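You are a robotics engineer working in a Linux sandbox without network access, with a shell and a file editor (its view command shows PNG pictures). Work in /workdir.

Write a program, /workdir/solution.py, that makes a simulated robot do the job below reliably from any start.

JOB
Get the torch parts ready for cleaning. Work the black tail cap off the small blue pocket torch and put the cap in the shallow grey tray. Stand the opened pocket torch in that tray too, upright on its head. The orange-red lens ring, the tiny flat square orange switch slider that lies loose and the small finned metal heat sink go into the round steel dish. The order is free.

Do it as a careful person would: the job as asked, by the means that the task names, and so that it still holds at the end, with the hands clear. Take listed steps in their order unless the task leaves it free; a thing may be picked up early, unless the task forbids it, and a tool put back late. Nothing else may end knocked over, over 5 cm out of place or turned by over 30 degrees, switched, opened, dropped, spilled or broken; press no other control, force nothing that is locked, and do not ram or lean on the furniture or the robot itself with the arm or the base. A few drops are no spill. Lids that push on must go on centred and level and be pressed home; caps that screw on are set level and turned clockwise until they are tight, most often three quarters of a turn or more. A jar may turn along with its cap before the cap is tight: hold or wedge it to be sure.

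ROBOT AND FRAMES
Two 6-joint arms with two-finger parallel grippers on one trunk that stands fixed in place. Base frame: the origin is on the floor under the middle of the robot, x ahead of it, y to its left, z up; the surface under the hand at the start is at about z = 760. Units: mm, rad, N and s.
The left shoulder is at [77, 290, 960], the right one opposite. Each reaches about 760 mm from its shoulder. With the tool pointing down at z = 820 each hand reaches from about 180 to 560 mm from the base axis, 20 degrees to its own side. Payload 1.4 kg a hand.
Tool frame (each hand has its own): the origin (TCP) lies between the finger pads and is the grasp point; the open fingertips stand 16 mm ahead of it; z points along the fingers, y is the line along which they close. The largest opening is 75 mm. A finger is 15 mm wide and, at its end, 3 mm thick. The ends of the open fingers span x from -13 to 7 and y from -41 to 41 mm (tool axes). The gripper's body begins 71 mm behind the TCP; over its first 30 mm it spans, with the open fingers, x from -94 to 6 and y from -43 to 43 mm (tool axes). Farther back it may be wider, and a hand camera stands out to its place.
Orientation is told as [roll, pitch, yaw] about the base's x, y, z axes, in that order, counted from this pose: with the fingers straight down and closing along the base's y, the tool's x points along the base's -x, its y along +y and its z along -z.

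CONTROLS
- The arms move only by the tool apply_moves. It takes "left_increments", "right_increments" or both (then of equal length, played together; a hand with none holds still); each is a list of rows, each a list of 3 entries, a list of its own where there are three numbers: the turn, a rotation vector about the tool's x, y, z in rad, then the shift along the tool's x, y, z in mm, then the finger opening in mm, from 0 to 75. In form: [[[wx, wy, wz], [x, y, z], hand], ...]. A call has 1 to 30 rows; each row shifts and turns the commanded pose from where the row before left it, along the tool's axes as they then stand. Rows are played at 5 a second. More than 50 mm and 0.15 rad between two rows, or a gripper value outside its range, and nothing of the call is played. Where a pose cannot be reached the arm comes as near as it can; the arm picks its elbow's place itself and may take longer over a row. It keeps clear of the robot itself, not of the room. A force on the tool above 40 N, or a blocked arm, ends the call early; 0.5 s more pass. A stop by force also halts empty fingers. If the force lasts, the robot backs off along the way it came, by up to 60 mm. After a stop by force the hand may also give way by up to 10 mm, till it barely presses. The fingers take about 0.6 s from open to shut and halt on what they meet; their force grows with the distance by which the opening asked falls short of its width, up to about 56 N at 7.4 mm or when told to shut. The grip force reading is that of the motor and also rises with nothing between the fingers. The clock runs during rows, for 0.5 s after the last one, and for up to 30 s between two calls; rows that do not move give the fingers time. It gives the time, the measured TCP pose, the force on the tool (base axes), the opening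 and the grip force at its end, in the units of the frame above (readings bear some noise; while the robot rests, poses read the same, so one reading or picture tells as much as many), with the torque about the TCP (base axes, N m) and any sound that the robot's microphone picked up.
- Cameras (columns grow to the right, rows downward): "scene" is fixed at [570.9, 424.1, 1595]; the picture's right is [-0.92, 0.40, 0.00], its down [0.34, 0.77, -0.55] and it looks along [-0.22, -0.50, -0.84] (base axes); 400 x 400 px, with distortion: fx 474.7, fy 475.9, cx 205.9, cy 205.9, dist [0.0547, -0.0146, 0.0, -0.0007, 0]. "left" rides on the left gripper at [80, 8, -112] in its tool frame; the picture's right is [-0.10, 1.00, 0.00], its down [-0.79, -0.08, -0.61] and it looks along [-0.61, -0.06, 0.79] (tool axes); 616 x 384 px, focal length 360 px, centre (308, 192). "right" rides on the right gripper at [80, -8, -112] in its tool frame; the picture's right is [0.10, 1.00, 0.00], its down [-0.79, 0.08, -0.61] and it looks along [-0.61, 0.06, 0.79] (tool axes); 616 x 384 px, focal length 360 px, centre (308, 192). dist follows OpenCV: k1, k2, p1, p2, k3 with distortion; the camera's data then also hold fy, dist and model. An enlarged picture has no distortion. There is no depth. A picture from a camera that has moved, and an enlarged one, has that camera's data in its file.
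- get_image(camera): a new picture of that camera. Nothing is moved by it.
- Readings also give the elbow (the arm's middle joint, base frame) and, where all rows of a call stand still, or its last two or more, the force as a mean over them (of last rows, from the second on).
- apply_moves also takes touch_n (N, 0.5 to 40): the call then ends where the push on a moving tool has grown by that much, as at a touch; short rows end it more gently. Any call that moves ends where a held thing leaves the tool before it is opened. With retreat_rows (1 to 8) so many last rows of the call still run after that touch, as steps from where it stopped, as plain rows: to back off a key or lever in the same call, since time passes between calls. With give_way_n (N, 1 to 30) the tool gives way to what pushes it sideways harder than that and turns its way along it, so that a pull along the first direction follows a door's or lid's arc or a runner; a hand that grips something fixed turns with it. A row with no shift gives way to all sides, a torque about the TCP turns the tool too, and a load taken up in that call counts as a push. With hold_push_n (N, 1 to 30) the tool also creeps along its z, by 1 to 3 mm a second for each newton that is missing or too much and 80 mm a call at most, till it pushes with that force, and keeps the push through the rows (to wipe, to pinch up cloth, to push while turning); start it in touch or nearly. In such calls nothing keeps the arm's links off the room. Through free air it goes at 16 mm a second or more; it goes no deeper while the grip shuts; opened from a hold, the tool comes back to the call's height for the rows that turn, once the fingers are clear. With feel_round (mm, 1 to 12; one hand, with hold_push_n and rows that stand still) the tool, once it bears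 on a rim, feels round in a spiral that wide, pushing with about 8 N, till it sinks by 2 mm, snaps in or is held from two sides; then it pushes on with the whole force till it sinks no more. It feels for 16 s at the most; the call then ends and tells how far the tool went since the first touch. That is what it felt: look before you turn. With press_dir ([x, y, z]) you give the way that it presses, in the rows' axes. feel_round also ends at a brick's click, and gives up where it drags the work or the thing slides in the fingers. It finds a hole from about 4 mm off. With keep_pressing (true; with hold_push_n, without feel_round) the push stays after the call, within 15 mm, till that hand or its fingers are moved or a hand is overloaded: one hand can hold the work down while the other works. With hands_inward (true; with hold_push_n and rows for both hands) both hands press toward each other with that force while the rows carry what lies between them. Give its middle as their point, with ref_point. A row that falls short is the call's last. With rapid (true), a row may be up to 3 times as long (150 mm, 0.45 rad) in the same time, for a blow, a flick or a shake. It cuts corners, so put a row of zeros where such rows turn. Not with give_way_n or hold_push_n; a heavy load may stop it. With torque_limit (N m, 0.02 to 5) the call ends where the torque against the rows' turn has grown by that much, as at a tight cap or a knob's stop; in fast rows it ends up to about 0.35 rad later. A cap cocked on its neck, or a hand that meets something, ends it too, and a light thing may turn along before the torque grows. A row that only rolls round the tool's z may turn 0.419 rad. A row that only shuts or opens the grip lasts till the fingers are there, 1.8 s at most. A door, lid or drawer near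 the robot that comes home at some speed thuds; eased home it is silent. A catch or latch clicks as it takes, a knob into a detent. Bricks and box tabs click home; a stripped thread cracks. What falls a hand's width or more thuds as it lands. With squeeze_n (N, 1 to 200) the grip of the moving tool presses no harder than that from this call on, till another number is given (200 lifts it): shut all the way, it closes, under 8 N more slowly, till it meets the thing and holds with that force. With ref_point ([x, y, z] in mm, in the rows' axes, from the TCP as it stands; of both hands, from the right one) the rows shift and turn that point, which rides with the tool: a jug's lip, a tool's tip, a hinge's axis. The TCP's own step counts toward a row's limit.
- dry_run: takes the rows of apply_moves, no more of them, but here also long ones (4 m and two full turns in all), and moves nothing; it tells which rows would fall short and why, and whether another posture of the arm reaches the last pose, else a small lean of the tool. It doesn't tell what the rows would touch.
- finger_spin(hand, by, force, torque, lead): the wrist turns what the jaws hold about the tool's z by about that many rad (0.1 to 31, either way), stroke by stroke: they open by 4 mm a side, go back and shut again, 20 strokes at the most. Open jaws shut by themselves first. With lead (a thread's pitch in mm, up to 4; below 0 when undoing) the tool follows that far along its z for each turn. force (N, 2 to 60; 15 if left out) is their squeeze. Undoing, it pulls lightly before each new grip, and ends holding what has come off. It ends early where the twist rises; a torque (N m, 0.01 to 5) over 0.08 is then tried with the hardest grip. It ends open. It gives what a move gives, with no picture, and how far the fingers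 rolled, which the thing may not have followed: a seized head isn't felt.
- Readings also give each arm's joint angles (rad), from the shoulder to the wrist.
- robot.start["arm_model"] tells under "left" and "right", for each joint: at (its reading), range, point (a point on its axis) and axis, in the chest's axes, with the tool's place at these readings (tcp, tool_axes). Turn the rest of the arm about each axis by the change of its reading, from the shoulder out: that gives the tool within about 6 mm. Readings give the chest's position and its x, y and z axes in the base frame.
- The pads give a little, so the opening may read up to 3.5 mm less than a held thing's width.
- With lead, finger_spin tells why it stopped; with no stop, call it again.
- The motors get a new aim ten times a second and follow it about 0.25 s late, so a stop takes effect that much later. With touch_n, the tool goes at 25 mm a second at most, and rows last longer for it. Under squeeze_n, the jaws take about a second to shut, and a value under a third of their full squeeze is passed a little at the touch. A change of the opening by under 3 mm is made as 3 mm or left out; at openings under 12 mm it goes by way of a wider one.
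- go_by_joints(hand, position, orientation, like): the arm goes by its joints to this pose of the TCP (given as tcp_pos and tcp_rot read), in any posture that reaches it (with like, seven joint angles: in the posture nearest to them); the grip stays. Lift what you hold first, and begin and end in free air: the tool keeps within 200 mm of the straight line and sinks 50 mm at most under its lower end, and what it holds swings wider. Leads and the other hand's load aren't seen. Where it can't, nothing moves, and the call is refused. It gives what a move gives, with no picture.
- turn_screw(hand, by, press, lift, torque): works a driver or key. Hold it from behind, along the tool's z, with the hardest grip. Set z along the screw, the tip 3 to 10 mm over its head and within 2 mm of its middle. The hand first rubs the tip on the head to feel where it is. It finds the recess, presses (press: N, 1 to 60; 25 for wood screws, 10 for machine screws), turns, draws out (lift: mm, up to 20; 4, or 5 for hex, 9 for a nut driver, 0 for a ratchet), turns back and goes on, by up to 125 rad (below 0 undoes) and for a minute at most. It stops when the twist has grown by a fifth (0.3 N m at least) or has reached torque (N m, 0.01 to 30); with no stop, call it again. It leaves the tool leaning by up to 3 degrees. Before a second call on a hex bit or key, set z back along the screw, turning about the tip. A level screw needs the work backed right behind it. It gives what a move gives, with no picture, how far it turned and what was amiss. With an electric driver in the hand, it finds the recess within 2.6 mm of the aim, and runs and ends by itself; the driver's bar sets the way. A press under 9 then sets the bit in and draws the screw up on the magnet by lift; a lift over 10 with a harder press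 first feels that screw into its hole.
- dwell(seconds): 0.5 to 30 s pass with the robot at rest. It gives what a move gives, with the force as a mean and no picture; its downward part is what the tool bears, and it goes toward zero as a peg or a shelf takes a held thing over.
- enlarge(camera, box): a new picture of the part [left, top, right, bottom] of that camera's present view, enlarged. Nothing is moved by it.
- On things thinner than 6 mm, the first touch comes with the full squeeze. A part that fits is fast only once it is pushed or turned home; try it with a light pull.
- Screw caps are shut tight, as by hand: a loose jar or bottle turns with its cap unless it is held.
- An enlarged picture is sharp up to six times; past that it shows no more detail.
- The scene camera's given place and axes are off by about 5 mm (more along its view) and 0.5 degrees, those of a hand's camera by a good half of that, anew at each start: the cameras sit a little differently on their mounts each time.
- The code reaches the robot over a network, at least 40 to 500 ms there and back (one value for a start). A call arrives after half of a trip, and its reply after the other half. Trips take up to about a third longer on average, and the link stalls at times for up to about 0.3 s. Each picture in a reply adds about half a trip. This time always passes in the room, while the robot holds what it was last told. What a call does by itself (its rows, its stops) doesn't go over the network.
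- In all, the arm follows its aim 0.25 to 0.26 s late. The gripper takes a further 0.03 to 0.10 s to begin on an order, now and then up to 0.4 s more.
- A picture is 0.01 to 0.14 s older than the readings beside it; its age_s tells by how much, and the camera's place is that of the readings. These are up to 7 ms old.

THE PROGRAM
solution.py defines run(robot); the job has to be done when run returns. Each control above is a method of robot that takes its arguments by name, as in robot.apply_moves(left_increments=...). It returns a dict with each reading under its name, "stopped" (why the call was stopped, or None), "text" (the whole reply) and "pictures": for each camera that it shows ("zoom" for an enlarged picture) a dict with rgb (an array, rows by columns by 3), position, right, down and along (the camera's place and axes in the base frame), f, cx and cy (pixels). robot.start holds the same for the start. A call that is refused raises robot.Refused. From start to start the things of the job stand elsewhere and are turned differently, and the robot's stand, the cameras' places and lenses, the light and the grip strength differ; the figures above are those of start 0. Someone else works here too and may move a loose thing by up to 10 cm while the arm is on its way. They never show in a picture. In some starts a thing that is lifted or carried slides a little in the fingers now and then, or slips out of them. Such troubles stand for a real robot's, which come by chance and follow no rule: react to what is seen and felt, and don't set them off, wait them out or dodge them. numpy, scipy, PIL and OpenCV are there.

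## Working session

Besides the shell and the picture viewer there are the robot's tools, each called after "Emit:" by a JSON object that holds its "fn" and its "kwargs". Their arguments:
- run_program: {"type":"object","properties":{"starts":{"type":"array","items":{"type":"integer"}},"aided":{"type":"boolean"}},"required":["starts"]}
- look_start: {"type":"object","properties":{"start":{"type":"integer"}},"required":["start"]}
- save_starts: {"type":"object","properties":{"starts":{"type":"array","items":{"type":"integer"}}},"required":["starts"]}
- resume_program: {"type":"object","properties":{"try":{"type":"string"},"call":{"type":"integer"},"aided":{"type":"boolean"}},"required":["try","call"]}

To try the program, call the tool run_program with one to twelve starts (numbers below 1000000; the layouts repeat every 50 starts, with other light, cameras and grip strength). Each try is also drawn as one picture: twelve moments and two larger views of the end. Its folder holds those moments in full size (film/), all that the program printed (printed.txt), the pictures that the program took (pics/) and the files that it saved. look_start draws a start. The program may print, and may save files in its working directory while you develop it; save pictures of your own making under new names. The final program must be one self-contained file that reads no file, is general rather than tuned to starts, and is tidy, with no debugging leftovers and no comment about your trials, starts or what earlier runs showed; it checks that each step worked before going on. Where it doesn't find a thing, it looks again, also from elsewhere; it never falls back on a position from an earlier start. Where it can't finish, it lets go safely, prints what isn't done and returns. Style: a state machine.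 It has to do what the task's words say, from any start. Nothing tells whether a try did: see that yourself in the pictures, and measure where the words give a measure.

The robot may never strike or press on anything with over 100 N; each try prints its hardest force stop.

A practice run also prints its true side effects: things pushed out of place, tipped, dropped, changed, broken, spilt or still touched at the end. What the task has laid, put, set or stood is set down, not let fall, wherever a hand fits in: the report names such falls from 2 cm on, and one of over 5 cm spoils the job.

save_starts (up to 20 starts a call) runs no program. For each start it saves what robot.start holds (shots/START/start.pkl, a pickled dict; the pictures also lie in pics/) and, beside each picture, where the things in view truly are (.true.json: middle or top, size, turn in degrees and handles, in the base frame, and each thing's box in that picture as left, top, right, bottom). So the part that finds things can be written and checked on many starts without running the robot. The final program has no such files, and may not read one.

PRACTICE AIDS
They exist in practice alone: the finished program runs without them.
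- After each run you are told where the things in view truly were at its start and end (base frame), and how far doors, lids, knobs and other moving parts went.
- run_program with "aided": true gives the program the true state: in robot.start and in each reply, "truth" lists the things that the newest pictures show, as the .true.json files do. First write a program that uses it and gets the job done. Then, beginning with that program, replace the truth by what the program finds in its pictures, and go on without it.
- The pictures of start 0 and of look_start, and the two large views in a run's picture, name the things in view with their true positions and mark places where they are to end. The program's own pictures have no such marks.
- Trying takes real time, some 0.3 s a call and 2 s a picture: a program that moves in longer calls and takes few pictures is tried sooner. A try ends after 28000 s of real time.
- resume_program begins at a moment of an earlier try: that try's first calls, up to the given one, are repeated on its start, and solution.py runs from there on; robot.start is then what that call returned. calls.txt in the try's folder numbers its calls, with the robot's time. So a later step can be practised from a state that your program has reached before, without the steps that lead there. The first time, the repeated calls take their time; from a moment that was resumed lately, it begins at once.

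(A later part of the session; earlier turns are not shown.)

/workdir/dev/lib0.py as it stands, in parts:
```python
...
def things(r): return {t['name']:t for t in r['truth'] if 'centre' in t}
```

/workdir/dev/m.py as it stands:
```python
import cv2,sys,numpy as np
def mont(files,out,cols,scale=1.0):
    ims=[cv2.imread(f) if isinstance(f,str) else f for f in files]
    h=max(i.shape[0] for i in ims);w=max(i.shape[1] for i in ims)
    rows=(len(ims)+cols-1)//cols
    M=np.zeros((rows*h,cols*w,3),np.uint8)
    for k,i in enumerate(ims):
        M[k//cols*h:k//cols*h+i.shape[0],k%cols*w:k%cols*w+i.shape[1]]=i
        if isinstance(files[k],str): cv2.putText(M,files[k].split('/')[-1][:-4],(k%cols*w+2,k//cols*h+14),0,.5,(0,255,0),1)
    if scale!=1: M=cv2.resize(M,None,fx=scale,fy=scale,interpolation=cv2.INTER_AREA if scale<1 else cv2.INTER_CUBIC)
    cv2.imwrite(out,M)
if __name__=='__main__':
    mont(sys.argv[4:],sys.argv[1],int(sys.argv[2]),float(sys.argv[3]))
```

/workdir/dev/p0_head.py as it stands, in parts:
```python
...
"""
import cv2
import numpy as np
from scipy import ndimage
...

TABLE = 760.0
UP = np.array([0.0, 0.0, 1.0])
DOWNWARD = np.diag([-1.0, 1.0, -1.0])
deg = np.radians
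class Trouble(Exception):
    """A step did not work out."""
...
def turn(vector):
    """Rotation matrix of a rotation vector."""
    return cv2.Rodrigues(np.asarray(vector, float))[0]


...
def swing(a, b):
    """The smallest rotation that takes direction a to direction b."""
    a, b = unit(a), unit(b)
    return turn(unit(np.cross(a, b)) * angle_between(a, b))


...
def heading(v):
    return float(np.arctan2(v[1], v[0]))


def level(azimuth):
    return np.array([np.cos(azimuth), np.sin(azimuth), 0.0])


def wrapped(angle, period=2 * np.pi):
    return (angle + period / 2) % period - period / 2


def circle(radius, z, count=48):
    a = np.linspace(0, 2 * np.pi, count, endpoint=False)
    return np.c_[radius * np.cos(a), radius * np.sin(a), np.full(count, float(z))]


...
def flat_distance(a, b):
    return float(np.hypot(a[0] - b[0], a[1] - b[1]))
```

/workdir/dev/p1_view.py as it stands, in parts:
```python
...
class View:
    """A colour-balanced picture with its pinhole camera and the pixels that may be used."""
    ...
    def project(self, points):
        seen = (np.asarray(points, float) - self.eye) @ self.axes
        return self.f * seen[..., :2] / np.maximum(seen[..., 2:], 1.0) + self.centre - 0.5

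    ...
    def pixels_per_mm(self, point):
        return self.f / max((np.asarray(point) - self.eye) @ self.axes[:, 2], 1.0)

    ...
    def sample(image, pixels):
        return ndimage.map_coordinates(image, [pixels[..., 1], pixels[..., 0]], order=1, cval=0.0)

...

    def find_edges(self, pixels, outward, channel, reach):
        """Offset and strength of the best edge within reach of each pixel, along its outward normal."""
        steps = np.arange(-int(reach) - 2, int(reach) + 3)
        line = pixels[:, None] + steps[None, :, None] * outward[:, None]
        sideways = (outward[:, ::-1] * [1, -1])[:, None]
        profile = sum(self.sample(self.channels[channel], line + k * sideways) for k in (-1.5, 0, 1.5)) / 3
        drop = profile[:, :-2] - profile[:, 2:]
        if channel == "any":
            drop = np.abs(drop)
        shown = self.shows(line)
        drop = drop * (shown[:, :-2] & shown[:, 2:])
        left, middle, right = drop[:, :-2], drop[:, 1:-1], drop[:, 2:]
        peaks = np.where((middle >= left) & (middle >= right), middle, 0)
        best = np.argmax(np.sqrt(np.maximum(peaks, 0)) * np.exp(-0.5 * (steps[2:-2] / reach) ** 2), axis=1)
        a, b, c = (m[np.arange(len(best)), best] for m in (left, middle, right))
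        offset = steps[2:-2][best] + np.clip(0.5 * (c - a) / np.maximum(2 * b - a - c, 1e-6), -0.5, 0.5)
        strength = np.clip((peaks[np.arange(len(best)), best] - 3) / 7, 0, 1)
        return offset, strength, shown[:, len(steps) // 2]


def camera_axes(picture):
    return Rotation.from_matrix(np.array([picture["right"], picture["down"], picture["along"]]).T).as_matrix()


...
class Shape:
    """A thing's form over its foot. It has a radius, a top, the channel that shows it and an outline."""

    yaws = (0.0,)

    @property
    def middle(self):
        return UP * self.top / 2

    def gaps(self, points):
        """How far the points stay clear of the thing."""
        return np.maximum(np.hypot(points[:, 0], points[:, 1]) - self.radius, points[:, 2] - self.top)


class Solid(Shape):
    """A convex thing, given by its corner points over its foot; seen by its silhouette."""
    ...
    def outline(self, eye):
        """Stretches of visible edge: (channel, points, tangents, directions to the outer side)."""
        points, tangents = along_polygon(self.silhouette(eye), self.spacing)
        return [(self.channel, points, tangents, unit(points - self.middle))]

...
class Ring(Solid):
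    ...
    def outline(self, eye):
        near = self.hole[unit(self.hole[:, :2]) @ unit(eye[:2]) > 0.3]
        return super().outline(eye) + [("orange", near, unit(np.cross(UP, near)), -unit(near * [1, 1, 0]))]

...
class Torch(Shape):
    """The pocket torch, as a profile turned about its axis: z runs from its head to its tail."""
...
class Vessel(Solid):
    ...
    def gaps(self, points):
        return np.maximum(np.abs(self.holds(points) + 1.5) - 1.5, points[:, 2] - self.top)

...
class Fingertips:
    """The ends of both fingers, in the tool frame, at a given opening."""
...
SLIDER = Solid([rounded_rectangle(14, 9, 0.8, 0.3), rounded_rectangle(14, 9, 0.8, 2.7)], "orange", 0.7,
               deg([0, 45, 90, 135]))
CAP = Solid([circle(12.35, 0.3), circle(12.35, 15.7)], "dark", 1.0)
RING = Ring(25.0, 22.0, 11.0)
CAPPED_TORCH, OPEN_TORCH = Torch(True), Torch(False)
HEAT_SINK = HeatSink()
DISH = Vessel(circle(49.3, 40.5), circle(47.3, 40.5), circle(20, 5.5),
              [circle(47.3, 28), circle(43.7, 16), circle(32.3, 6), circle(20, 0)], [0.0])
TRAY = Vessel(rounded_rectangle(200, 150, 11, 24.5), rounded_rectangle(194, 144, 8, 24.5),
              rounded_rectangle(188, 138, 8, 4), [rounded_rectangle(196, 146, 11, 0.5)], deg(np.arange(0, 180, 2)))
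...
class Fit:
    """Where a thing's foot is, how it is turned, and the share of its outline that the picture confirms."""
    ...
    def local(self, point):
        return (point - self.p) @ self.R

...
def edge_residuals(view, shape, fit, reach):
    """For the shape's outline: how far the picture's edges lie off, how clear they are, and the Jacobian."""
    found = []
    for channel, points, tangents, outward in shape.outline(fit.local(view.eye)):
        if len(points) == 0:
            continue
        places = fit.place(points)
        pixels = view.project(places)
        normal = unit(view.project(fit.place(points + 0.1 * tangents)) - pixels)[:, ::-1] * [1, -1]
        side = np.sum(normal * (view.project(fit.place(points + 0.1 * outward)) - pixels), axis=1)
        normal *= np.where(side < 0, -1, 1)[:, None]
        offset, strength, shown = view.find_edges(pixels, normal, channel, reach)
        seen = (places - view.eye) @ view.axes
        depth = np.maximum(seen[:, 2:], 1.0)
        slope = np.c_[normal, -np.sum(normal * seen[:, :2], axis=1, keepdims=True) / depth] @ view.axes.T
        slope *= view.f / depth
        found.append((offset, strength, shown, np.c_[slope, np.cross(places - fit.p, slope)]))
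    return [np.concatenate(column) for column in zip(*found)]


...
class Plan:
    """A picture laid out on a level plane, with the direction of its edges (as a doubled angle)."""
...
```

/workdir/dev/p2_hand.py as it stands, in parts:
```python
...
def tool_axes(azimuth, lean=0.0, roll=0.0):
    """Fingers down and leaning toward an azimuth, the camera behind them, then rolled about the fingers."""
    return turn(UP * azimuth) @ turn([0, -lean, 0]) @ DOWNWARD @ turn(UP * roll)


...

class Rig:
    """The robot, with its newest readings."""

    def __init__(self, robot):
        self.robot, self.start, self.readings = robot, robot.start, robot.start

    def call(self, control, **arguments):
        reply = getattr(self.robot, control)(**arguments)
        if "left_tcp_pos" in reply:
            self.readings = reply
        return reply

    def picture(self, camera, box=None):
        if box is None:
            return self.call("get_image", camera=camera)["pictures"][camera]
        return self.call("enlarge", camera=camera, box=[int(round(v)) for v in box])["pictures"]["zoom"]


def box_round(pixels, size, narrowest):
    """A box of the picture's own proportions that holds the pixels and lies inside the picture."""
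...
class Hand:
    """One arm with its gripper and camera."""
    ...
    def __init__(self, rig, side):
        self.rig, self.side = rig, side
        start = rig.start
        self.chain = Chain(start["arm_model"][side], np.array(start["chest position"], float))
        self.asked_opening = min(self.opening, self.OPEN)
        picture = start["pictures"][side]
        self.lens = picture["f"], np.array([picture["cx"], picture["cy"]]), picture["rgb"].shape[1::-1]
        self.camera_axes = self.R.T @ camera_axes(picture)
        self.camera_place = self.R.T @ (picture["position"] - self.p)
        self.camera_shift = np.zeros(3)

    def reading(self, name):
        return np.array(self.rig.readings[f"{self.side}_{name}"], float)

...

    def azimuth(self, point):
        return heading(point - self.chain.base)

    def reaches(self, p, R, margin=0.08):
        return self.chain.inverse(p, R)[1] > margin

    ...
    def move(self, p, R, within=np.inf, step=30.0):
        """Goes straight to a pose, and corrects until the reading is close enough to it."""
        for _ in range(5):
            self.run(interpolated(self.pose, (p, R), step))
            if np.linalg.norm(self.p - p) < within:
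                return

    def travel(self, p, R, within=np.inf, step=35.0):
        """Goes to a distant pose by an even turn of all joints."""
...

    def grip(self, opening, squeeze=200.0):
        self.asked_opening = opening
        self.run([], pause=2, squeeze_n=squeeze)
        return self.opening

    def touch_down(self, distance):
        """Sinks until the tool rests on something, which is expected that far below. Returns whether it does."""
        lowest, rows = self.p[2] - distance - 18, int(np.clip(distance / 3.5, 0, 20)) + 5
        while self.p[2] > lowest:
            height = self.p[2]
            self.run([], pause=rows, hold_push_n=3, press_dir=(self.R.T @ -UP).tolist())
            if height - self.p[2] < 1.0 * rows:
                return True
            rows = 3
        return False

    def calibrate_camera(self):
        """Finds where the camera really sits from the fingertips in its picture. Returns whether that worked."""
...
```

View /workdir/dev/a.png

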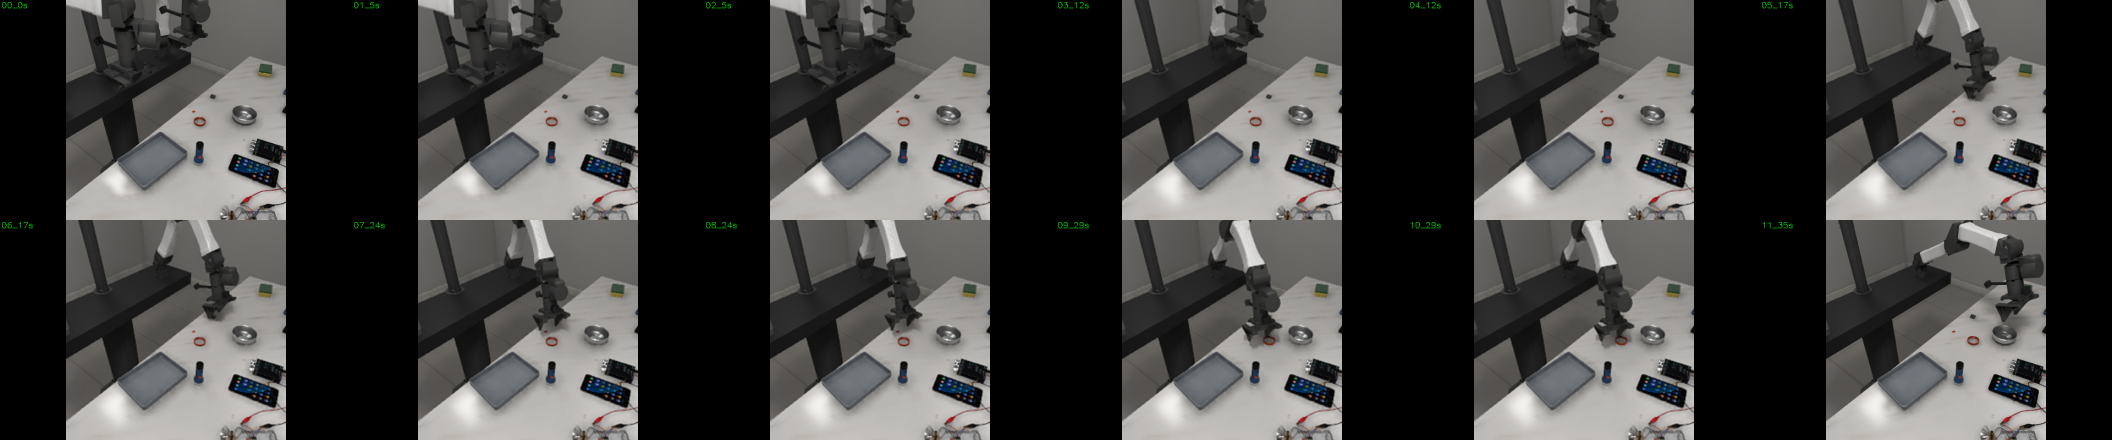

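```bash
cd /workdir/dev; cat > p3_scene.py <<'EOF'
# ---------------------------------------------------------------- the fixed camera

class Overview:
    """Finds the things on the table with the fixed camera."""

    LOW, HIGH = np.array([260.0, -540.0]), np.array([750.0, 460.0])
    PIXELS_PER_MM = 1.15

    def __init__(self, rig):
        self.rig = rig
        picture = rig.start["pictures"]["scene"]
        self.whole, self.size = self.view_of(picture), np.array(picture["rgb"].shape[1::-1])
        self.middle = Fit(np.r_[(self.LOW + self.HIGH) / 2, TABLE], np.eye(3))

    @staticmethod
    def view_of(picture):
        return View(picture["rgb"], picture["position"], camera_axes(picture), picture["f"],
                    (picture["cx"], picture["cy"]))

    def close_up(self, at, radius=0.0):
        half = radius * self.whole.pixels_per_mm(at)
        return self.view_of(self.rig.picture("scene", box_round(self.whole.project(at) + [[-half], [half]],
                                                                self.size, 1 / 6)))

    def table(self):
        """One sharp view of the work area, put together from enlarged pictures."""
        whole = self.rig.picture("scene")["rgb"]
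        corners = [[x, y, TABLE] for x in (self.LOW[0], self.HIGH[0]) for y in (self.LOW[1], self.HIGH[1])]
        pixels = np.clip(self.whole.project(corners), 0, self.size)
        low, high = pixels.min(axis=0), pixels.max(axis=0)
        zoom = max(self.PIXELS_PER_MM / self.whole.pixels_per_mm(self.middle.p), 1.0)
        side = np.floor(self.size / zoom)
        f = self.whole.f * zoom
        centre = (self.whole.centre - low) * zoom
        canvas = np.zeros((*np.int32((high - low) * zoom)[::-1], 4), np.uint8)
        counts = np.ceil((high - low) / (side - 4)).astype(int)
        for cell in np.ndindex(*counts):
            corner = np.clip(low - 2 + np.array(cell) * (side - 4), 0, self.size - side).astype(int)
            (left, top), (right, bottom) = corner, corner + side.astype(int)
            tile = self.rig.picture("scene", [left, top, right, bottom])
            gain = whole[top:bottom, left:right].mean(axis=(0, 1)) / (tile["rgb"].mean(axis=(0, 1)) + 0.1)
            layer = np.dstack([np.uint8(np.clip(tile["rgb"] * gain, 0, 255)), np.ones(tile["rgb"].shape[:2], np.uint8)])
            scale = f / tile["f"]
            shift = centre - 0.5 - scale * (np.array([tile["cx"], tile["cy"]]) - 0.5)
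            cv2.warpAffine(layer, np.c_[scale * np.eye(2), shift], canvas.shape[1::-1], canvas,
                           cv2.INTER_LINEAR, cv2.BORDER_TRANSPARENT)
        return View(canvas[..., :3], self.whole.eye, self.whole.axes, f, centre, canvas[..., 3] > 0)

    def spots(self, view, shape):
        """Places where a small thing may lie, the likeliest first: patches of its size on a bare ground."""
        plan = Plan(view, self.LOW, self.HIGH, TABLE + shape.top / 2, 1.0)
        busy = np.minimum(plan.steepness / 5, 1)
        look = busy if shape.channel == "any" else view.sample(np.float32(view.colours[shape.channel]), plan.pixels)
        bare = (1 - busy) * (view.sample(view.grey, plan.pixels) > 85)

        def total(image, radii):
            return cv2.boxFilter(image, -1, (int(radii * shape.radius) | 1,) * 2, normalize=False)

        def around(image):
            return (total(image, 4.6) - total(image, 3.0)) / (total(np.ones_like(image), 4.6)
                                                              - total(np.ones_like(image), 3.0))

        score = (total(look, 1.3) / total(np.ones_like(look), 1.3) - around(look)) * np.minimum(around(bare) + 0.4, 1)
        score = cv2.GaussianBlur(score, (0, 0), 1.5)
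        peaks = np.argwhere((score == ndimage.maximum_filter(score, 31)) & (score > 0.2))
        return [plan.place(cell[::-1]) - shape.middle for cell in sorted(peaks, key=lambda c: -score[tuple(c)])]

    def survey(self, shapes):
        """The things of these shapes that can be seen, as {shape: fit}."""
        view, found = self.table(), {}
        for shape in sorted(shapes, key=lambda s: -s.radius):
            if shape.radius > HEAT_SINK.radius:
                fit = locate(view, shape, self.middle, (self.HIGH - self.LOW) / 2, height_doubt=0.3)
            else:
                fit = self.pick_out(view, shape)
            if fit:
                found[shape] = fit
                if not isinstance(shape, Vessel):
                    view.hide(shape, fit)
        return found

    def pick_out(self, view, shape):
        """Checks the likely spots for a small thing in close-ups."""
        for spot in self.spots(view, shape)[:6]:
            fit = locate(self.close_up(spot), shape, Fit(spot, np.eye(3)), 15, height_doubt=0.3)
            if fit and fit.support > 0.58:
                return fit
        return None


EOF
cat > p4_plan.py <<'EOF'
# ---------------------------------------------------------------- choosing how the hand comes in

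CRUISE = TABLE + 135.0
TOE = np.array([Fingertips.CORNER, 0.0, Fingertips.END])


def filled(corners):
    """Points spread through the hull of these corners."""
    return np.vstack([np.linspace(a, b, 9) for i, a in enumerate(corners) for b in corners[:i]])


FINGER_POINTS = filled(Hand.FINGER)
BODY_POINTS = np.vstack([filled(np.array([[x, y, -71.0] for x in (-94, 6) for y in (-60, 60)])),
                         filled(np.array([[x, y, z] for x in (60, 96) for y in (-22, 22) for z in (-130.0, -96.0)]))])


def drawn_back(p, R, height=CRUISE):
    """The position from which the tool comes to p along its fingers, starting at this height."""
    return p - R[:, 2] * max(height - p[2], 0.0) / max(-R[2, 2], 0.3)


class Way:
    """A way for the tool to meet a spot: its azimuth and lean, and the tool's point that comes to the spot."""

    def __init__(self, spot, azimuth, lean, point, opening, cost):
        self.spot, self.azimuth, self.lean, self.point = spot, azimuth, lean, point
        self.opening, self.cost = opening, cost

    def pose(self, spot=None):
        R = tool_axes(self.azimuth, self.lean)
        return (self.spot if spot is None else spot) - R @ self.point, R

    def within_reach(self, hand):
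        p, R = self.pose()
        return all(hand.reaches(place, R) for place in (p + 25 * level(hand.azimuth(p)), drawn_back(p, R)))

    def clearance(self, obstacles):
        p, R = self.pose()
        finger = FINGER_POINTS + [0, self.opening / 2, 0]
        points = p + np.vstack([finger, finger * [1, -1, 1], BODY_POINTS]) @ R.T
        lowest = points[-len(BODY_POINTS):, 2].min() - TABLE
        points = np.vstack([points - R[:, 2] * back for back in (0, 12, 25, 45, 70)])
        return min([lowest] + [shape.gaps(fit.local(points)).min() for shape, fit in obstacles])


def best_way(hand, ways, obstacles):
    """The cheapest way that the arm reaches, with a price on coming near other things."""
    best, best_cost = None, np.inf
    for way in sorted(ways, key=lambda w: w.cost):
        if way.cost >= best_cost:
            break
        way.gap = way.clearance(obstacles)
        cost = way.cost + 0.3 * max(16 - way.gap, 0) ** 2
        if cost < best_cost and way.within_reach(hand):
            best, best_cost = way, cost
    if best is None:
        raise Trouble(f"out of the {hand.side} arm's reach")
    return best


EOF
cat > p5_job.py <<'EOF'
# ---------------------------------------------------------------- the job

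NAMES = {CAPPED_TORCH: "the pocket torch", OPEN_TORCH: "the opened pocket torch", CAP: "the tail cap",
         SLIDER: "the switch slider", HEAT_SINK: "the heat sink", RING: "the lens ring",
         DISH: "the steel dish", TRAY: "the tray"}
PARTS = (SLIDER, HEAT_SINK, RING)
# For each part: the tool's azimuths, counted from the part's own, with the width that the fingers meet there.
GRIPS = {SLIDER: {0: 9, 90: 14}, HEAT_SINK: {0: 20, 90: 22}, RING: {angle: 50 for angle in range(0, 180, 15)}}
SQUEEZE = {SLIDER: 20.0, HEAT_SINK: 30.0, RING: 20.0}
PARKING = {"left": ([220.0, 420.0, 980.0], [260.0, 190.0, 1000.0]),
           "right": ([250.0, -380.0, 980.0], [260.0, -190.0, 1000.0])}
IN_HAND = [10, 10, 10, 0.2, 0.2, 0.2]

# The torch is opened in the air, tilted, with the left hand on its head and the right hand on its tail.
MEETING, MEETING_AZIMUTH, MEETING_TILT = np.array([460.0, -30.0, 850.0]), deg(60), deg(40)
STEEPEST_TAIL_GRIP = deg(45)
ASIDE = np.array([0.0, 100.0, 10.0])
# Heights on the torch's axis, and the tool's points that are brought there.
HEAD_GRIP, CAP_GRIP, TWIST_GRIP, BARREL_GRIP = 9.0, 82.0, 79.0, 69.0
HEAD_PAD, TAIL_PAD, TWIST_PAD = np.array([-4.0, 0, 4]), np.array([-3.0, 0, 5]), np.array([-1.0, 0, 16])
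STROKE = deg(90), deg(-45)


def tail_grip_point(height, lean):
    """Where the torch's foot lies in the frame of a tool that holds it at this height with this lean."""
    return TAIL_PAD + height * np.array([np.sin(lean), 0, np.cos(lean)])


def toe_point(lean):
    """Where a flat part's foot lies in the frame of a tool whose fingertips stand on the table beside it."""
    return TOE + 5 * np.cos(2 * lean) * np.array([-np.cos(lean), 0, np.sin(lean)])


class Job:
    """A state machine: each state is a method that does one step, checks it and returns the next state."""

    def __init__(self, robot):
        self.rig, self.refused = Rig(robot), robot.Refused
        self.left, self.right = self.hands = Hand(self.rig, "left"), Hand(self.rig, "right")
        self.overview = Overview(self.rig)
        self.torch, self.part = CAPPED_TORCH, None
        self.seen, self.placed = {}, set()
        self.setbacks = Counter()

    def run(self):
        state = self.prepare
        while state:
            try:
                state = state()
            except (Trouble, self.refused) as trouble:
                print(f"{state.__name__}: {trouble}")
                self.setbacks[state.__name__, self.part] += 1
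                state = self.recover if sum(self.setbacks.values()) < 6 else None

    # ------------------------------------------------------------ looking and deciding

    def prepare(self):
        for hand in self.hands:
            hand.calibrate_camera()
        return self.survey

    def park(self, hand, choice=0):
        place = np.array(PARKING[hand.side][choice])
        if np.linalg.norm(hand.p - place) > 25:
            hand.fly(place, tool_axes(hand.azimuth(place)))

    def survey(self):
        loads = {hand.load for hand in self.hands}
        sought = [s for s in (TRAY, DISH, self.torch, *PARTS) if s not in loads]
        if self.torch is OPEN_TORCH and CAP not in loads:
            sought.append(CAP)
        self.seen = {}
        for choice in (0, 1):
            for hand in self.hands:
                self.park(hand, choice)
            self.seen.update(self.overview.survey([s for s in sought if s not in self.seen]))
            if all(shape in self.seen or shape in self.placed for shape in sought):
                break
        return self.choose

    def is_done(self, shape):
        if shape not in self.seen:
            return shape in self.placed
        vessel = DISH if shape in PARTS else TRAY
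        return vessel in self.seen and vessel.holds(self.seen[vessel].local(self.seen[shape].p)) > 0

    def choose(self):
        self.part = None
        if self.right.load is CAP:
            return self.put_cap
        if self.left.load is self.torch:
            return self.unscrew if self.torch.capped else self.take_barrel
        if self.right.load is self.torch:
            return self.hand_over if self.torch.capped else self.stand_torch
        if self.left.load:
            self.part = self.left.load
            return self.put_part
        if self.torch.capped:
            return self.take_torch
        for part in PARTS:
            if not self.is_done(part):
                self.part = part
                return self.take_part
        print("done", [(NAMES[s], self.is_done(s), s in self.seen) for s in (CAP, OPEN_TORCH, *PARTS)])
        return None

    def recover(self):
        for hand in self.hands:
            if hand.load and not hand.holds():
                hand.load = None
            if not hand.load:
                hand.grip(min(hand.opening + 20, Hand.OPEN))
                hand.rise()
        return self.survey

    def where(self, shape):
        if shape not in self.seen:
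            raise Trouble(f"{NAMES[shape]} is not to be seen")
        return self.seen[shape]

    def others(self, *but):
        return [(shape, fit) for shape, fit in self.seen.items() if shape not in but]

    @staticmethod
    def sight(hand, shape, guess, within, height_doubt=6.0):
        """A resting thing as the hand's camera sees it."""
        view = hand.look(guess.place(shape.middle), max(shape.radius, shape.top / 2) + within + 10)
        fit = locate(view, shape, guess, within, height_doubt)
        if fit is None or flat_distance(fit.p, guess.p) > within + 10:
            raise Trouble(f"{NAMES[shape]} is not where it was")
        return fit

    @staticmethod
    def sight_held(hand, shape, guess):
        """The torch in either hand as this hand's camera sees it."""
        for radius in (90, 200):
            fit = find_coloured(hand.look(guess.place(shape.middle), radius), shape, guess, IN_HAND, 45, on_table=False)
            if fit:
                return fit
        raise Trouble(f"{NAMES[shape]} is not to be seen in the hand")

    # ------------------------------------------------------------ the torch

    def take_torch(self):
        hand, torch = self.right, self.where(self.torch)
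        way = best_way(hand, [Way(torch.p, hand.azimuth(torch.p) + deg(side), deg(lean),
                                  tail_grip_point(CAP_GRIP, deg(lean)), Hand.OPEN, abs(lean - 28) + abs(side) / 3)
                              for lean in range(20, 46, 5) for side in range(-45, 46, 15)], self.others(self.torch))
        hand.asked_opening = Hand.OPEN
        p, R = way.pose()
        hand.fly(drawn_back(p, R, CRUISE + 20), R)
        for back, within in ((35, 45), (0, 20)):
            torch = self.sight(hand, self.torch, torch, within)
            R = swing(UP, torch.axis) @ way.pose()[1]
            hand.move(torch.p - R @ way.point - R[:, 2] * back, R, 2.0)
        for _ in range(3):
            torch = self.sight(hand, self.torch, torch, 20)
            if np.linalg.norm(torch.place([0, 0, CAP_GRIP]) - hand.p - hand.R @ TAIL_PAD) < 3:
                break
            hand.move(torch.p - R @ way.point, R, 1.5)
        hand.grasp(self.torch, torch, 25, 45.0, way.lean)
        hand.move(hand.p + UP * 40 - hand.R[:, 2] * 35, hand.R)
        hand.check_load()
        del self.seen[self.torch]
        return self.hand_over

    def hand_over(self):
        giver, taker = self.right, self.left
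        twist = tool_axes(MEETING_AZIMUTH, MEETING_TILT)
        R = tool_axes(MEETING_AZIMUTH, MEETING_TILT + giver.load_lean)
        R = swing(R @ giver.held.axis, -twist[:, 2]) @ R
        giver.fly(MEETING - R @ giver.held.p, R)
        giver.check_load()
        giver.note_load(self.sight_held(giver, self.torch, giver.carried))
        torch, R = giver.carried, self.head_grip_axes()
        taker.asked_opening = Hand.OPEN
        taker.fly(torch.place([0, 0, HEAD_GRIP]) - R @ HEAD_PAD - R[:, 2] * 75, R)
        torch = self.close_in(taker, torch, HEAD_GRIP, HEAD_PAD,
                              lambda fit: swing(R[:, 0], -fit.axis) @ R, (40, 0), 3.0)
        taker.grasp(self.torch, torch, 35, 200.0, 0.0)
        self.torch_seen_by_right = giver.carried
        giver.release(Hand.OPEN)
        giver.move(giver.p + self.torch_seen_by_right.axis * 35, giver.R)
        return self.choose

    @staticmethod
    def head_grip_axes():
        x, y, z = tool_axes(MEETING_AZIMUTH, MEETING_TILT).T
        return turn(-z * deg(30)) @ np.array([z, -y, x]).T

    def close_in(self, hand, torch, height, pad, axes, distances, tolerance):
        """Brings the tool's pad point to a height on the axis of the torch in the other hand, looking on the way."""
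        for step in range(len(distances) + 3):
            torch = self.sight_held(hand, self.torch, torch)
            target, R = torch.place([0, 0, height]), axes(torch)
            if step >= len(distances) and np.linalg.norm(target - hand.p - hand.R @ pad) < tolerance:
                break
            back = distances[min(step, len(distances) - 1)]
            hand.move(target - R @ pad - R[:, 2] * back, R, 4.0 if back else 1.5)
        return torch

    def unscrew(self):
        hand, holder = self.right, self.left

        def axes(fit, roll=STROKE[0]):
            R = tool_axes(MEETING_AZIMUTH, MEETING_TILT, roll)
            return swing(R[:, 2], -fit.axis) @ R

        def pose(fit, roll, back=0.0):
            R = axes(fit, roll)
            return fit.place([0, 0, TWIST_GRIP + back]) - R @ TWIST_PAD, R

        def roll_round(fit, start, end):
            hand.run([pose(fit, roll) for roll in np.linspace(start, end, int(abs(end - start) / 0.13) + 2)[1:]])

        torch = self.torch_seen_by_right
        hand.asked_opening = 58.0
        hand.travel(*pose(torch, STROKE[0], 40))
        for stroke in range(12):
            holder.check_load()
            torch = self.close_in(hand, torch, TWIST_GRIP, TWIST_PAD, axes, (0,) if stroke else (20, 0), 2.5)
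            width = hand.grip(0, 45.0)
            if abs(width - 24) > 3:
                raise Trouble("the fingers missed the cap")
            roll_round(torch, *STROKE)
            apart = (hand.p - holder.p) @ torch.axis
            hand.move(hand.p + torch.axis * 22, hand.R)
            gain = (hand.p - holder.p) @ torch.axis - apart
            print("gain", round(gain, 1), hand.opening)
            if gain > 12 and hand.opening > 20:
                break
            hand.move(hand.p - torch.axis * 22, hand.R)
            hand.grip(58.0)
            roll_round(torch, *STROKE[::-1])
        else:
            raise Trouble("the cap does not come off")
        self.torch, self.torch_seen_by_right = OPEN_TORCH, torch
        holder.load = OPEN_TORCH
        hand.load, hand.load_width, hand.load_lean = CAP, width, 0.0
        hand.held = Fit(TWIST_PAD + [0, 0, TWIST_GRIP - Torch.BARREL_END], DOWNWARD)
        hand.move(hand.p + torch.axis * 30, hand.R)
        self.torch_seen_by_right = self.sight_held(hand, OPEN_TORCH, torch)
        return self.choose

    def tray_spots(self, keep_off):
        tray = self.where(TRAY)
        spots = [tray.place([x, y, TRAY.floor]) for x in (-45, -20, 0, 20, 45) for y in (-20, 0, 20)]
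        return [(spot, 0.1 * abs(tray.local(spot)[1]) + 0.1 * (45 - abs(tray.local(spot)[0]))) for spot in spots
                if keep_off not in self.seen or flat_distance(spot, self.seen[keep_off].p) > 60]

    def set_down(self, hand, vessel, way, R):
        """Lowers the load to the way's spot in a vessel and lets go. Returns the vessel and the load as they stand."""
        spot, fit = self.seen[vessel].local(way.spot), self.seen[vessel]
        above = UP * (vessel.top - vessel.floor + 22)
        hand.fly(drawn_back(way.spot - R @ way.point + above, R, CRUISE + 20), R)
        for within in (45, 25):
            hand.check_load()
            fit = self.sight(hand, vessel, fit, within)
            hand.move(fit.place(spot) - R @ way.point + above, R, 4.0)
        p = fit.place(spot) - R @ way.point
        hand.move(p + UP * 20, R)
        if not hand.touch_down(20):
            raise Trouble(f"no floor was felt in {NAMES[vessel]}")
        hand.check_load()
        load, shape = hand.carried, hand.load
        hand.release(way.opening)
        self.placed.add(shape)
        self.seen[shape] = Fit(self.seen[vessel].place(spot), np.eye(3))
        hand.move(hand.p + above, R)
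        return fit, Fit(load.p, np.eye(3))

    def put_cap(self):
        hand = self.right
        way = best_way(hand, [Way(spot, hand.azimuth(spot) + deg(side), deg(lean), hand.held.p, 45, cost + lean + abs(side) / 3)
                              for spot, cost in self.tray_spots(OPEN_TORCH)
                              for lean in range(10, 46, 5) for side in (-30, 0, 30)], self.others())
        if self.left.load and flat_distance(self.left.p, MEETING) < 50:
            self.left.move(self.left.p + ASIDE, self.left.R)
        _, cap = self.set_down(hand, TRAY, way, way.pose()[1])
        self.sight(hand, CAP, cap, 25)
        return self.choose

    def tray_way(self, hand, leans, point):
        return best_way(hand, [Way(spot, hand.azimuth(spot) + deg(side), lean, point(lean), 60,
                                   cost + 60 * abs(lean - deg(28)) + abs(side) / 3)
                               for spot, cost in self.tray_spots(CAP) for lean in leans for side in (-30, 0, 30)],
                        self.others())

    def take_barrel(self):
        hand, giver = self.right, self.left
        lean = self.tray_way(hand, deg(np.arange(25, 46, 5)), lambda lean: tail_grip_point(BARREL_GRIP, lean)).lean
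        R = self.head_grip_axes()
        twist = tool_axes(MEETING_AZIMUTH, MEETING_TILT)
        R = swing(R @ giver.held.axis, -twist[:, 2]) @ R
        hand.rise()
        giver.travel(MEETING - R @ giver.held.p, R)
        giver.check_load()
        torch, R = giver.carried, tool_axes(MEETING_AZIMUTH, MEETING_TILT + lean)
        hand.asked_opening = 65.0
        hand.fly(torch.place([0, 0, BARREL_GRIP]) - R @ TAIL_PAD - R[:, 2] * 65, R)
        torch = self.close_in(hand, torch, BARREL_GRIP, TAIL_PAD, lambda fit: swing(-twist[:, 2], fit.axis) @ R, (30, 0), 2.5)
        hand.grasp(self.torch, torch, 24, 200.0, lean)
        giver.release(Hand.OPEN)
        giver.move(giver.p - giver.R[:, 2] * 75, giver.R)
        self.park(giver)
        return self.choose

    def stand_torch(self):
        hand = self.right
        hand.check_load()
        hand.note_load(self.sight_held(hand, self.torch, hand.carried))
        way = self.tray_way(hand, [hand.load_lean], lambda lean: hand.held.p)
        R = way.pose()[1]
        _, torch = self.set_down(hand, TRAY, way, swing(R @ hand.held.axis, UP) @ R)
        self.sight(hand, self.torch, torch, 20)
        return self.survey

    # ------------------------------------------------------------ the loose parts

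    def take_part(self):
        hand, part, fit = self.left, self.part, self.where(self.part)
        ways, ahead = [], hand.azimuth(fit.p)
        for angle, width in GRIPS[part].items():
            side = wrapped(fit.yaw + deg(angle) - ahead, np.pi)
            for lean in deg(np.arange(10, 51, 5)):
                for room in (25, 15):
                    way = Way(fit.p, ahead + side, lean, toe_point(lean), width + room,
                              60 * abs(lean - deg(14)) + 8 * abs(side) + width - room / 2)
                    way.width, way.twist = width, ahead + side - fit.yaw
                    ways.append(way)
        way = best_way(hand, ways, self.others(part))
        hand.asked_opening = way.opening
        p, R = way.pose()
        hand.fly(drawn_back(p, R), R)

        def aim(fit):
            if part is not RING:
                way.azimuth += wrapped(fit.yaw + way.twist - way.azimuth, np.pi)
            return way.pose(fit.p)

        fit = self.sight(hand, part, fit, 45)
        p, R = aim(fit)
        hand.move(drawn_back(p, R, p[2] + part.top + 22), R)
        fit = self.sight(hand, part, fit, 20)
        drift = np.zeros(3)
        for _ in range(4):
            p, R = aim(fit)
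            hand.move(p + drift + UP * 10, R, 2.0)
            hand.touch_down(10)
            table = (hand.p + hand.R @ TOE)[2]
            fit = self.sight(hand, part, Fit(hand.eye + (fit.p - hand.eye) * (hand.eye[2] - table) / (hand.eye[2] - fit.p[2]), fit.R), 15, 0.5)
            miss = (aim(fit)[0] - hand.p) * [1, 1, 0]
            print("miss", miss, table - TABLE, np.degrees(wrapped(way.azimuth - heading(-hand.R[:, 0]))))
            if abs(miss @ level(way.azimuth)) < 3 and np.linalg.norm(miss) < 5:
                break
            drift += 0.5 * (p + drift - hand.p) * [1, 1, 0] - 0.5 * drift
            hand.move(hand.p + UP * 16, hand.R)
        hand.grasp(part, fit, way.width, SQUEEZE[part], way.lean)
        hand.move(hand.p + UP * 35, hand.R)
        hand.check_load()
        del self.seen[part]
        return self.choose

    def put_part(self):
        hand, part, dish = self.left, self.part, self.where(DISH)
        ahead = hand.azimuth(dish.p)
        wish = {SLIDER: 8, HEAT_SINK: -10, RING: 9}[part]
        way = best_way(hand, [Way(dish.p + UP * (DISH.floor + 1) + level(ahead) * forward, ahead + deg(side), deg(lean),
                                  hand.held.p, hand.load_width + 9, abs(lean - 20) + abs(forward - wish) + abs(side) / 3)
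                              for lean in range(15, 51, 5) for forward in (-10, -5, 0, 5, 9) for side in (-30, 0, 30)],
                       self.others(*PARTS))
        dish, fit = self.set_down(hand, DISH, way, way.pose()[1])
        hand.grip(Hand.OPEN)
        hand.look()
        return self.survey


def run(robot):
    Job(robot).run()
EOF
python3 - <<'EOF'
s=open('p0_head.py').read()
s=s.replace('import cv2\n','from collections import Counter\n\nimport cv2\n',1).replace("TABLE = 760.0\n","TABLE = 760.0\nCRUISE = TABLE + 135.0\n")
open('p0_head.py','w').write(s)
s=open('p4_plan.py').read()
s=s.replace("CRUISE = TABLE + 135.0\n","")
a=s.index("def drawn_back");b=s.index("class Way");db=s[a:b];s=s[:a]+s[b:]
open('p4_plan.py','w').write(s)
s=open('p2_hand.py').read()
s=s.replace("class Rig:",db+"class Rig:")
s=s.replace('''        self.camera_shift = np.zeros(3)

''','''        self.camera_shift = np.zeros(3)
        self.load, self.held, self.load_width, self.load_lean = None, None, 0.0, 0.0

''')
s=s.replace('''    def azimuth(self, point):''','''    @property
    def eye(self):
        return self.p + self.R @ (self.camera_place + self.camera_shift)

    @property
    def carried(self):
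        """Where the load is."""
        return Fit(self.p + self.R @ self.held.p, self.R @ self.held.R)

    def azimuth(self, point):''')
s=s.replace('''    def grip(self, opening, squeeze=200.0):''','''    def rise(self):
        if self.p[2] < CRUISE - 10:
            self.move(drawn_back(self.p, self.R), self.R)

    def fly(self, p, R):
        """Goes to a distant pose above all that stands on the table."""
        self.rise()
        self.travel(p, R)

    def grip(self, opening, squeeze=200.0):''')
s=s.replace('''    def touch_down(self''','''    def grasp(self, shape, fit, width, squeeze, lean):
        """Shuts the fingers on a thing of this width, which stands level when the tool has this lean."""
        self.note_load(fit)
        opening = self.grip(0.0, squeeze)
        if not -4.5 < opening - width < 2.0:
            raise Trouble(f"the {self.side} fingers shut to {opening:.1f} mm instead of {width:.0f}")
        self.held.p[1] = 0.0
        self.load, self.load_width, self.load_lean = shape, opening, lean

    def note_load(self, fit):
        self.held = Fit(self.R.T @ (fit.p - self.p), self.R.T @ fit.R)

    def holds(self):
        return self.load is not None and self.opening > 0.5 * self.load_width

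    def check_load(self):
        if not self.holds():
            raise Trouble(f"the {self.side} hand has lost its load")

    def release(self, opening):
        self.load = None
        self.grip(min(opening, self.OPEN))

    def touch_down(self''')
s=s.replace("        self.held.p[1] = 0.0\n","")
open('p2_hand.py','w').write(s)
s=open('p1_view.py').read()
s=s.replace("        pixels = view.project(places)\n        scale","        self.pixels = pixels = view.project(places)\n        scale")
s=s.replace('''    def find_edges(self''','''    def hide(self, shape, fit):
        """Takes a known thing out of all further searches."""
        hull = np.vstack([circle(shape.radius + 4, z, 16) for z in (0, shape.top + 2)])
        mask = cv2.fillConvexPoly(np.uint8(self.usable), cv2.convexHull(np.int32(self.project(fit.place(hull)))), 0)
        self.usable = mask > 0
        self.colours = {name: pixels & self.usable for name, pixels in self.colours.items()}

    def find_edges(self''')
open('p1_view.py','w').write(s)
EOF
cat > dbg.py <<'EOF'


# ======== DEV ONLY
import pickle,os,sys
np.set_printoptions(precision=1,suppress=True,linewidth=200)
LOG=[];_call=Rig.call;OUT=open('trace.txt','w');_print=print
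def note(*a): _print(len(LOG),*a,file=OUT,flush=True)
def print(*a):
    note('>>',*a)
    if not str(a[0]).startswith(('gain','miss')): _print(*a)
def call(self,control,**k):
    r=_call(self,control,**k);LOG.append((control,k,{a:b for a,b in r.items() if a!='pictures'}))
    if 'left_tcp_pos' in r:
        extra=[l for l in r['text'].split('\n') if not l.startswith(('left','right','chest','clock'))]
        for h in ('left','right'):
            if h+'_increments' in k: note('   ',h[0],len(k[h+'_increments']),np.array(r[h+'_tcp_pos']),'F',r[h+'_force'],'op',r[h+'_opening'],r[h+'_grasp_force'],r['clock'],'push' if 'hold_push_n' in k else '',extra or '')
    return r
Rig.call=call
def draw(view,items,g=.7):
    im=(255*np.clip(view.rgb[:,:,::-1]/230,0,1)**g).astype(np.uint8).copy()
    e=cv2.morphologyEx(np.uint8(view.usable),cv2.MORPH_GRADIENT,np.ones((2,2),np.uint8))>0; im[e]=(0,120,0)
    for shape,fit in items:
        if fit is None: continue
        for ch,P,T,O in shape.outline(fit.local(view.eye)):
            for u in view.project(fit.place(P)):
                cv2.circle(im,tuple(np.int32(np.clip(u,-5000,5000)*8).tolist()),5,{'blue':(0,255,255),'dark':(255,0,255)}.get(ch,(0,255,0)),-1,shift=3)
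    return im
os.makedirs('dbg',exist_ok=True);DEPTH=[0]
def spy(fn):
    def w(view,shape,guess,*a,**k):
        DEPTH[0]+=1
        try: f=fn(view,shape,guess,*a,**k)
        finally: DEPTH[0]-=1
        if DEPTH[0]==0:
            n=NAMES[shape].split()[-1];base=f'dbg/{len(LOG):03d}_{n}'
            note(' see',n,None if f is None else (f.p,'d',f.p-guess.p,np.degrees(f.axis)[:2],round(np.degrees(f.yaw)),round(float(f.support),2)))
            cv2.imwrite(base+'.jpg',draw(view,[(shape,f)]))
            if view.rgb.shape[1]<=616 or f is None:
                pickle.dump((np.uint8(np.clip(view.rgb,0,255)),view.eye,view.axes,view.f,view.centre,view.usable,NAMES[shape],(guess.p,guess.R),a,k,fn.__name__,f and (f.p,f.R)),open(base+'.pkl','wb'))
        return f
    return w
locate,find_coloured=spy(locate),spy(find_coloured)
_best=best_way
def best_way(hand,ways,obs):
    w=_best(hand,ways,obs);note(' way',w.spot,'az',round(np.degrees(w.azimuth)),round(np.degrees(w.azimuth-hand.azimuth(w.spot))),'lean',round(np.degrees(w.lean)),'op',w.opening,'gap %.0f'%w.gap);return w
def wrap(name):
    fn=getattr(Job,name)
    def w(self):
        note('==',name);return fn(self)
    w.__name__=name;setattr(Job,name,w)
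for n,f in list(vars(Job).items()):
    if callable(f) and getattr(f,'__code__',None) and f.__code__.co_argcount==1 and n not in('run','choose') and not isinstance(f,staticmethod) and f.__code__.co_flags&4==0 and 'return self.' in __import__('inspect').getsource(f): wrap(n)
_run=run
def run(robot):
    try: _run(robot)
    finally: pickle.dump(LOG,open('log.pkl','wb'))
EOF
cat > b.sh <<'EOF'
cd /workdir/dev; cat p[0-5]_*.py dbg.py $1 > ../solution.py; python3 -m py_compile ../solution.py
EOF
sed -i 's/p\[0-2\]_/p[0-5]_/' vis.py; sh b.sh
```

```text
(no output)
```

Emit:
{"fn": "run_program", "kwargs": {"starts": [0], "aided": true}}

```text
start 0: the program ran to its end; ended at 318 s after 214 calls; force stops 0; side effects: pocket torch is still touched; picture: runs/012_start0/film.png
truly, at the start (base frame, mm): pocket torch middle [549.0, -33.0, 798.0], turned 179.0 degrees; parts tray top [455.0, -217.0, 764.0], turned -167.0 degrees; lens ring middle [390.0, 46.0, 765.0], turned 26.0 degrees; steel dish middle [531.0, 181.0, 781.0], turned 92.0 degrees; switch cap middle [480.0, 33.0, 761.0], turned 169.0 degrees; used heat sink middle [470.0, 100.0, 766.0], turned 70.0 degrees; parts tray middle [455.0, -217.0, 772.0], turned -167.0 degrees; torch tail cap middle [549.0, -33.0, 844.0], turned 179.0 degrees; pocket torch switch middle [549.0, -18.0, 802.0], slid to -0.0 (shut 0.0, open 6.0); treble knob middle [649.0, 102.0, 771.0], turned to 50.0 degrees (shut -135.0, open 135.0); bass knob middle [654.0, 83.0, 771.0], turned to -0.0 degrees (shut -135.0, open 135.0); volume knob middle [658.0, 64.0, 771.0], turned to 70.0 degrees (shut 0.0, open 270.0); stylus middle [620.0, -351.0, 764.0], turned 75.0 degrees
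truly, at the end (base frame, mm): pocket torch middle [477.0, -206.0, 874.0], turned 157.0 degrees; parts tray top [455.0, -217.0, 764.0], turned -167.0 degrees; lens ring middle [390.0, 46.0, 765.0], turned 26.0 degrees; steel dish middle [531.0, 181.0, 781.0], turned 92.0 degrees; switch cap middle [480.0, 33.0, 761.0], turned 169.0 degrees; used heat sink middle [470.0, 100.0, 766.0], turned 70.0 degrees; pocket torch switch middle [483.0, -192.0, 878.0], slid to -0.0 (shut 0.0, open 6.0); parts tray middle [455.0, -217.0, 772.0], turned -167.0 degrees; torch tail cap middle [414.0, -229.0, 772.0], turned 164.0 degrees; stylus middle [620.0, -351.0, 764.0], turned 75.0 degrees; torch reflector middle [711.0, -207.0, 777.0], turned -58.0 degrees; black lamp wire middle [739.0, -187.0, 782.0]; red clip jaw middle [730.0, -129.0, 767.0], turned to -0.0 degrees (shut 0.0, open 14.0); red clip middle [729.0, -129.0, 764.0], turned 164.0 degrees; red torch lead middle [750.0, -156.0, 775.0]; torch switch board middle [770.0, -162.0, 773.0], turned -146.0 degrees
truly, parts that move: pocket torch switch slides from 0 (shut) to 6 (open) mm: -0 at the start, -0 to -0 on the way, -0 at the end; treble knob turns from -135 (shut) to 135 (open) degrees: 50 at the start, 50 to 50 on the way, 50 at the end; bass knob turns from -135 (shut) to 135 (open) degrees: -0 at the start, -0 to -0 on the way, -0 at the end; volume knob turns from 0 (shut) to 270 (open) degrees: 70 at the start, 70 to 70 on the way, 70 at the end; red clip jaw turns from 0 (shut) to 14 (open) degrees: -0 at the start, -0 to -0 on the way, -0 at the end
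stand_torch: the tray is not where it was
stand_torch: the tray is not where it was
stand_torch: the tray is not where it was
stand_torch: the tray is not where it was
stand_torch: the tray is not where it was
stand_torch: the tray is not where it was
```

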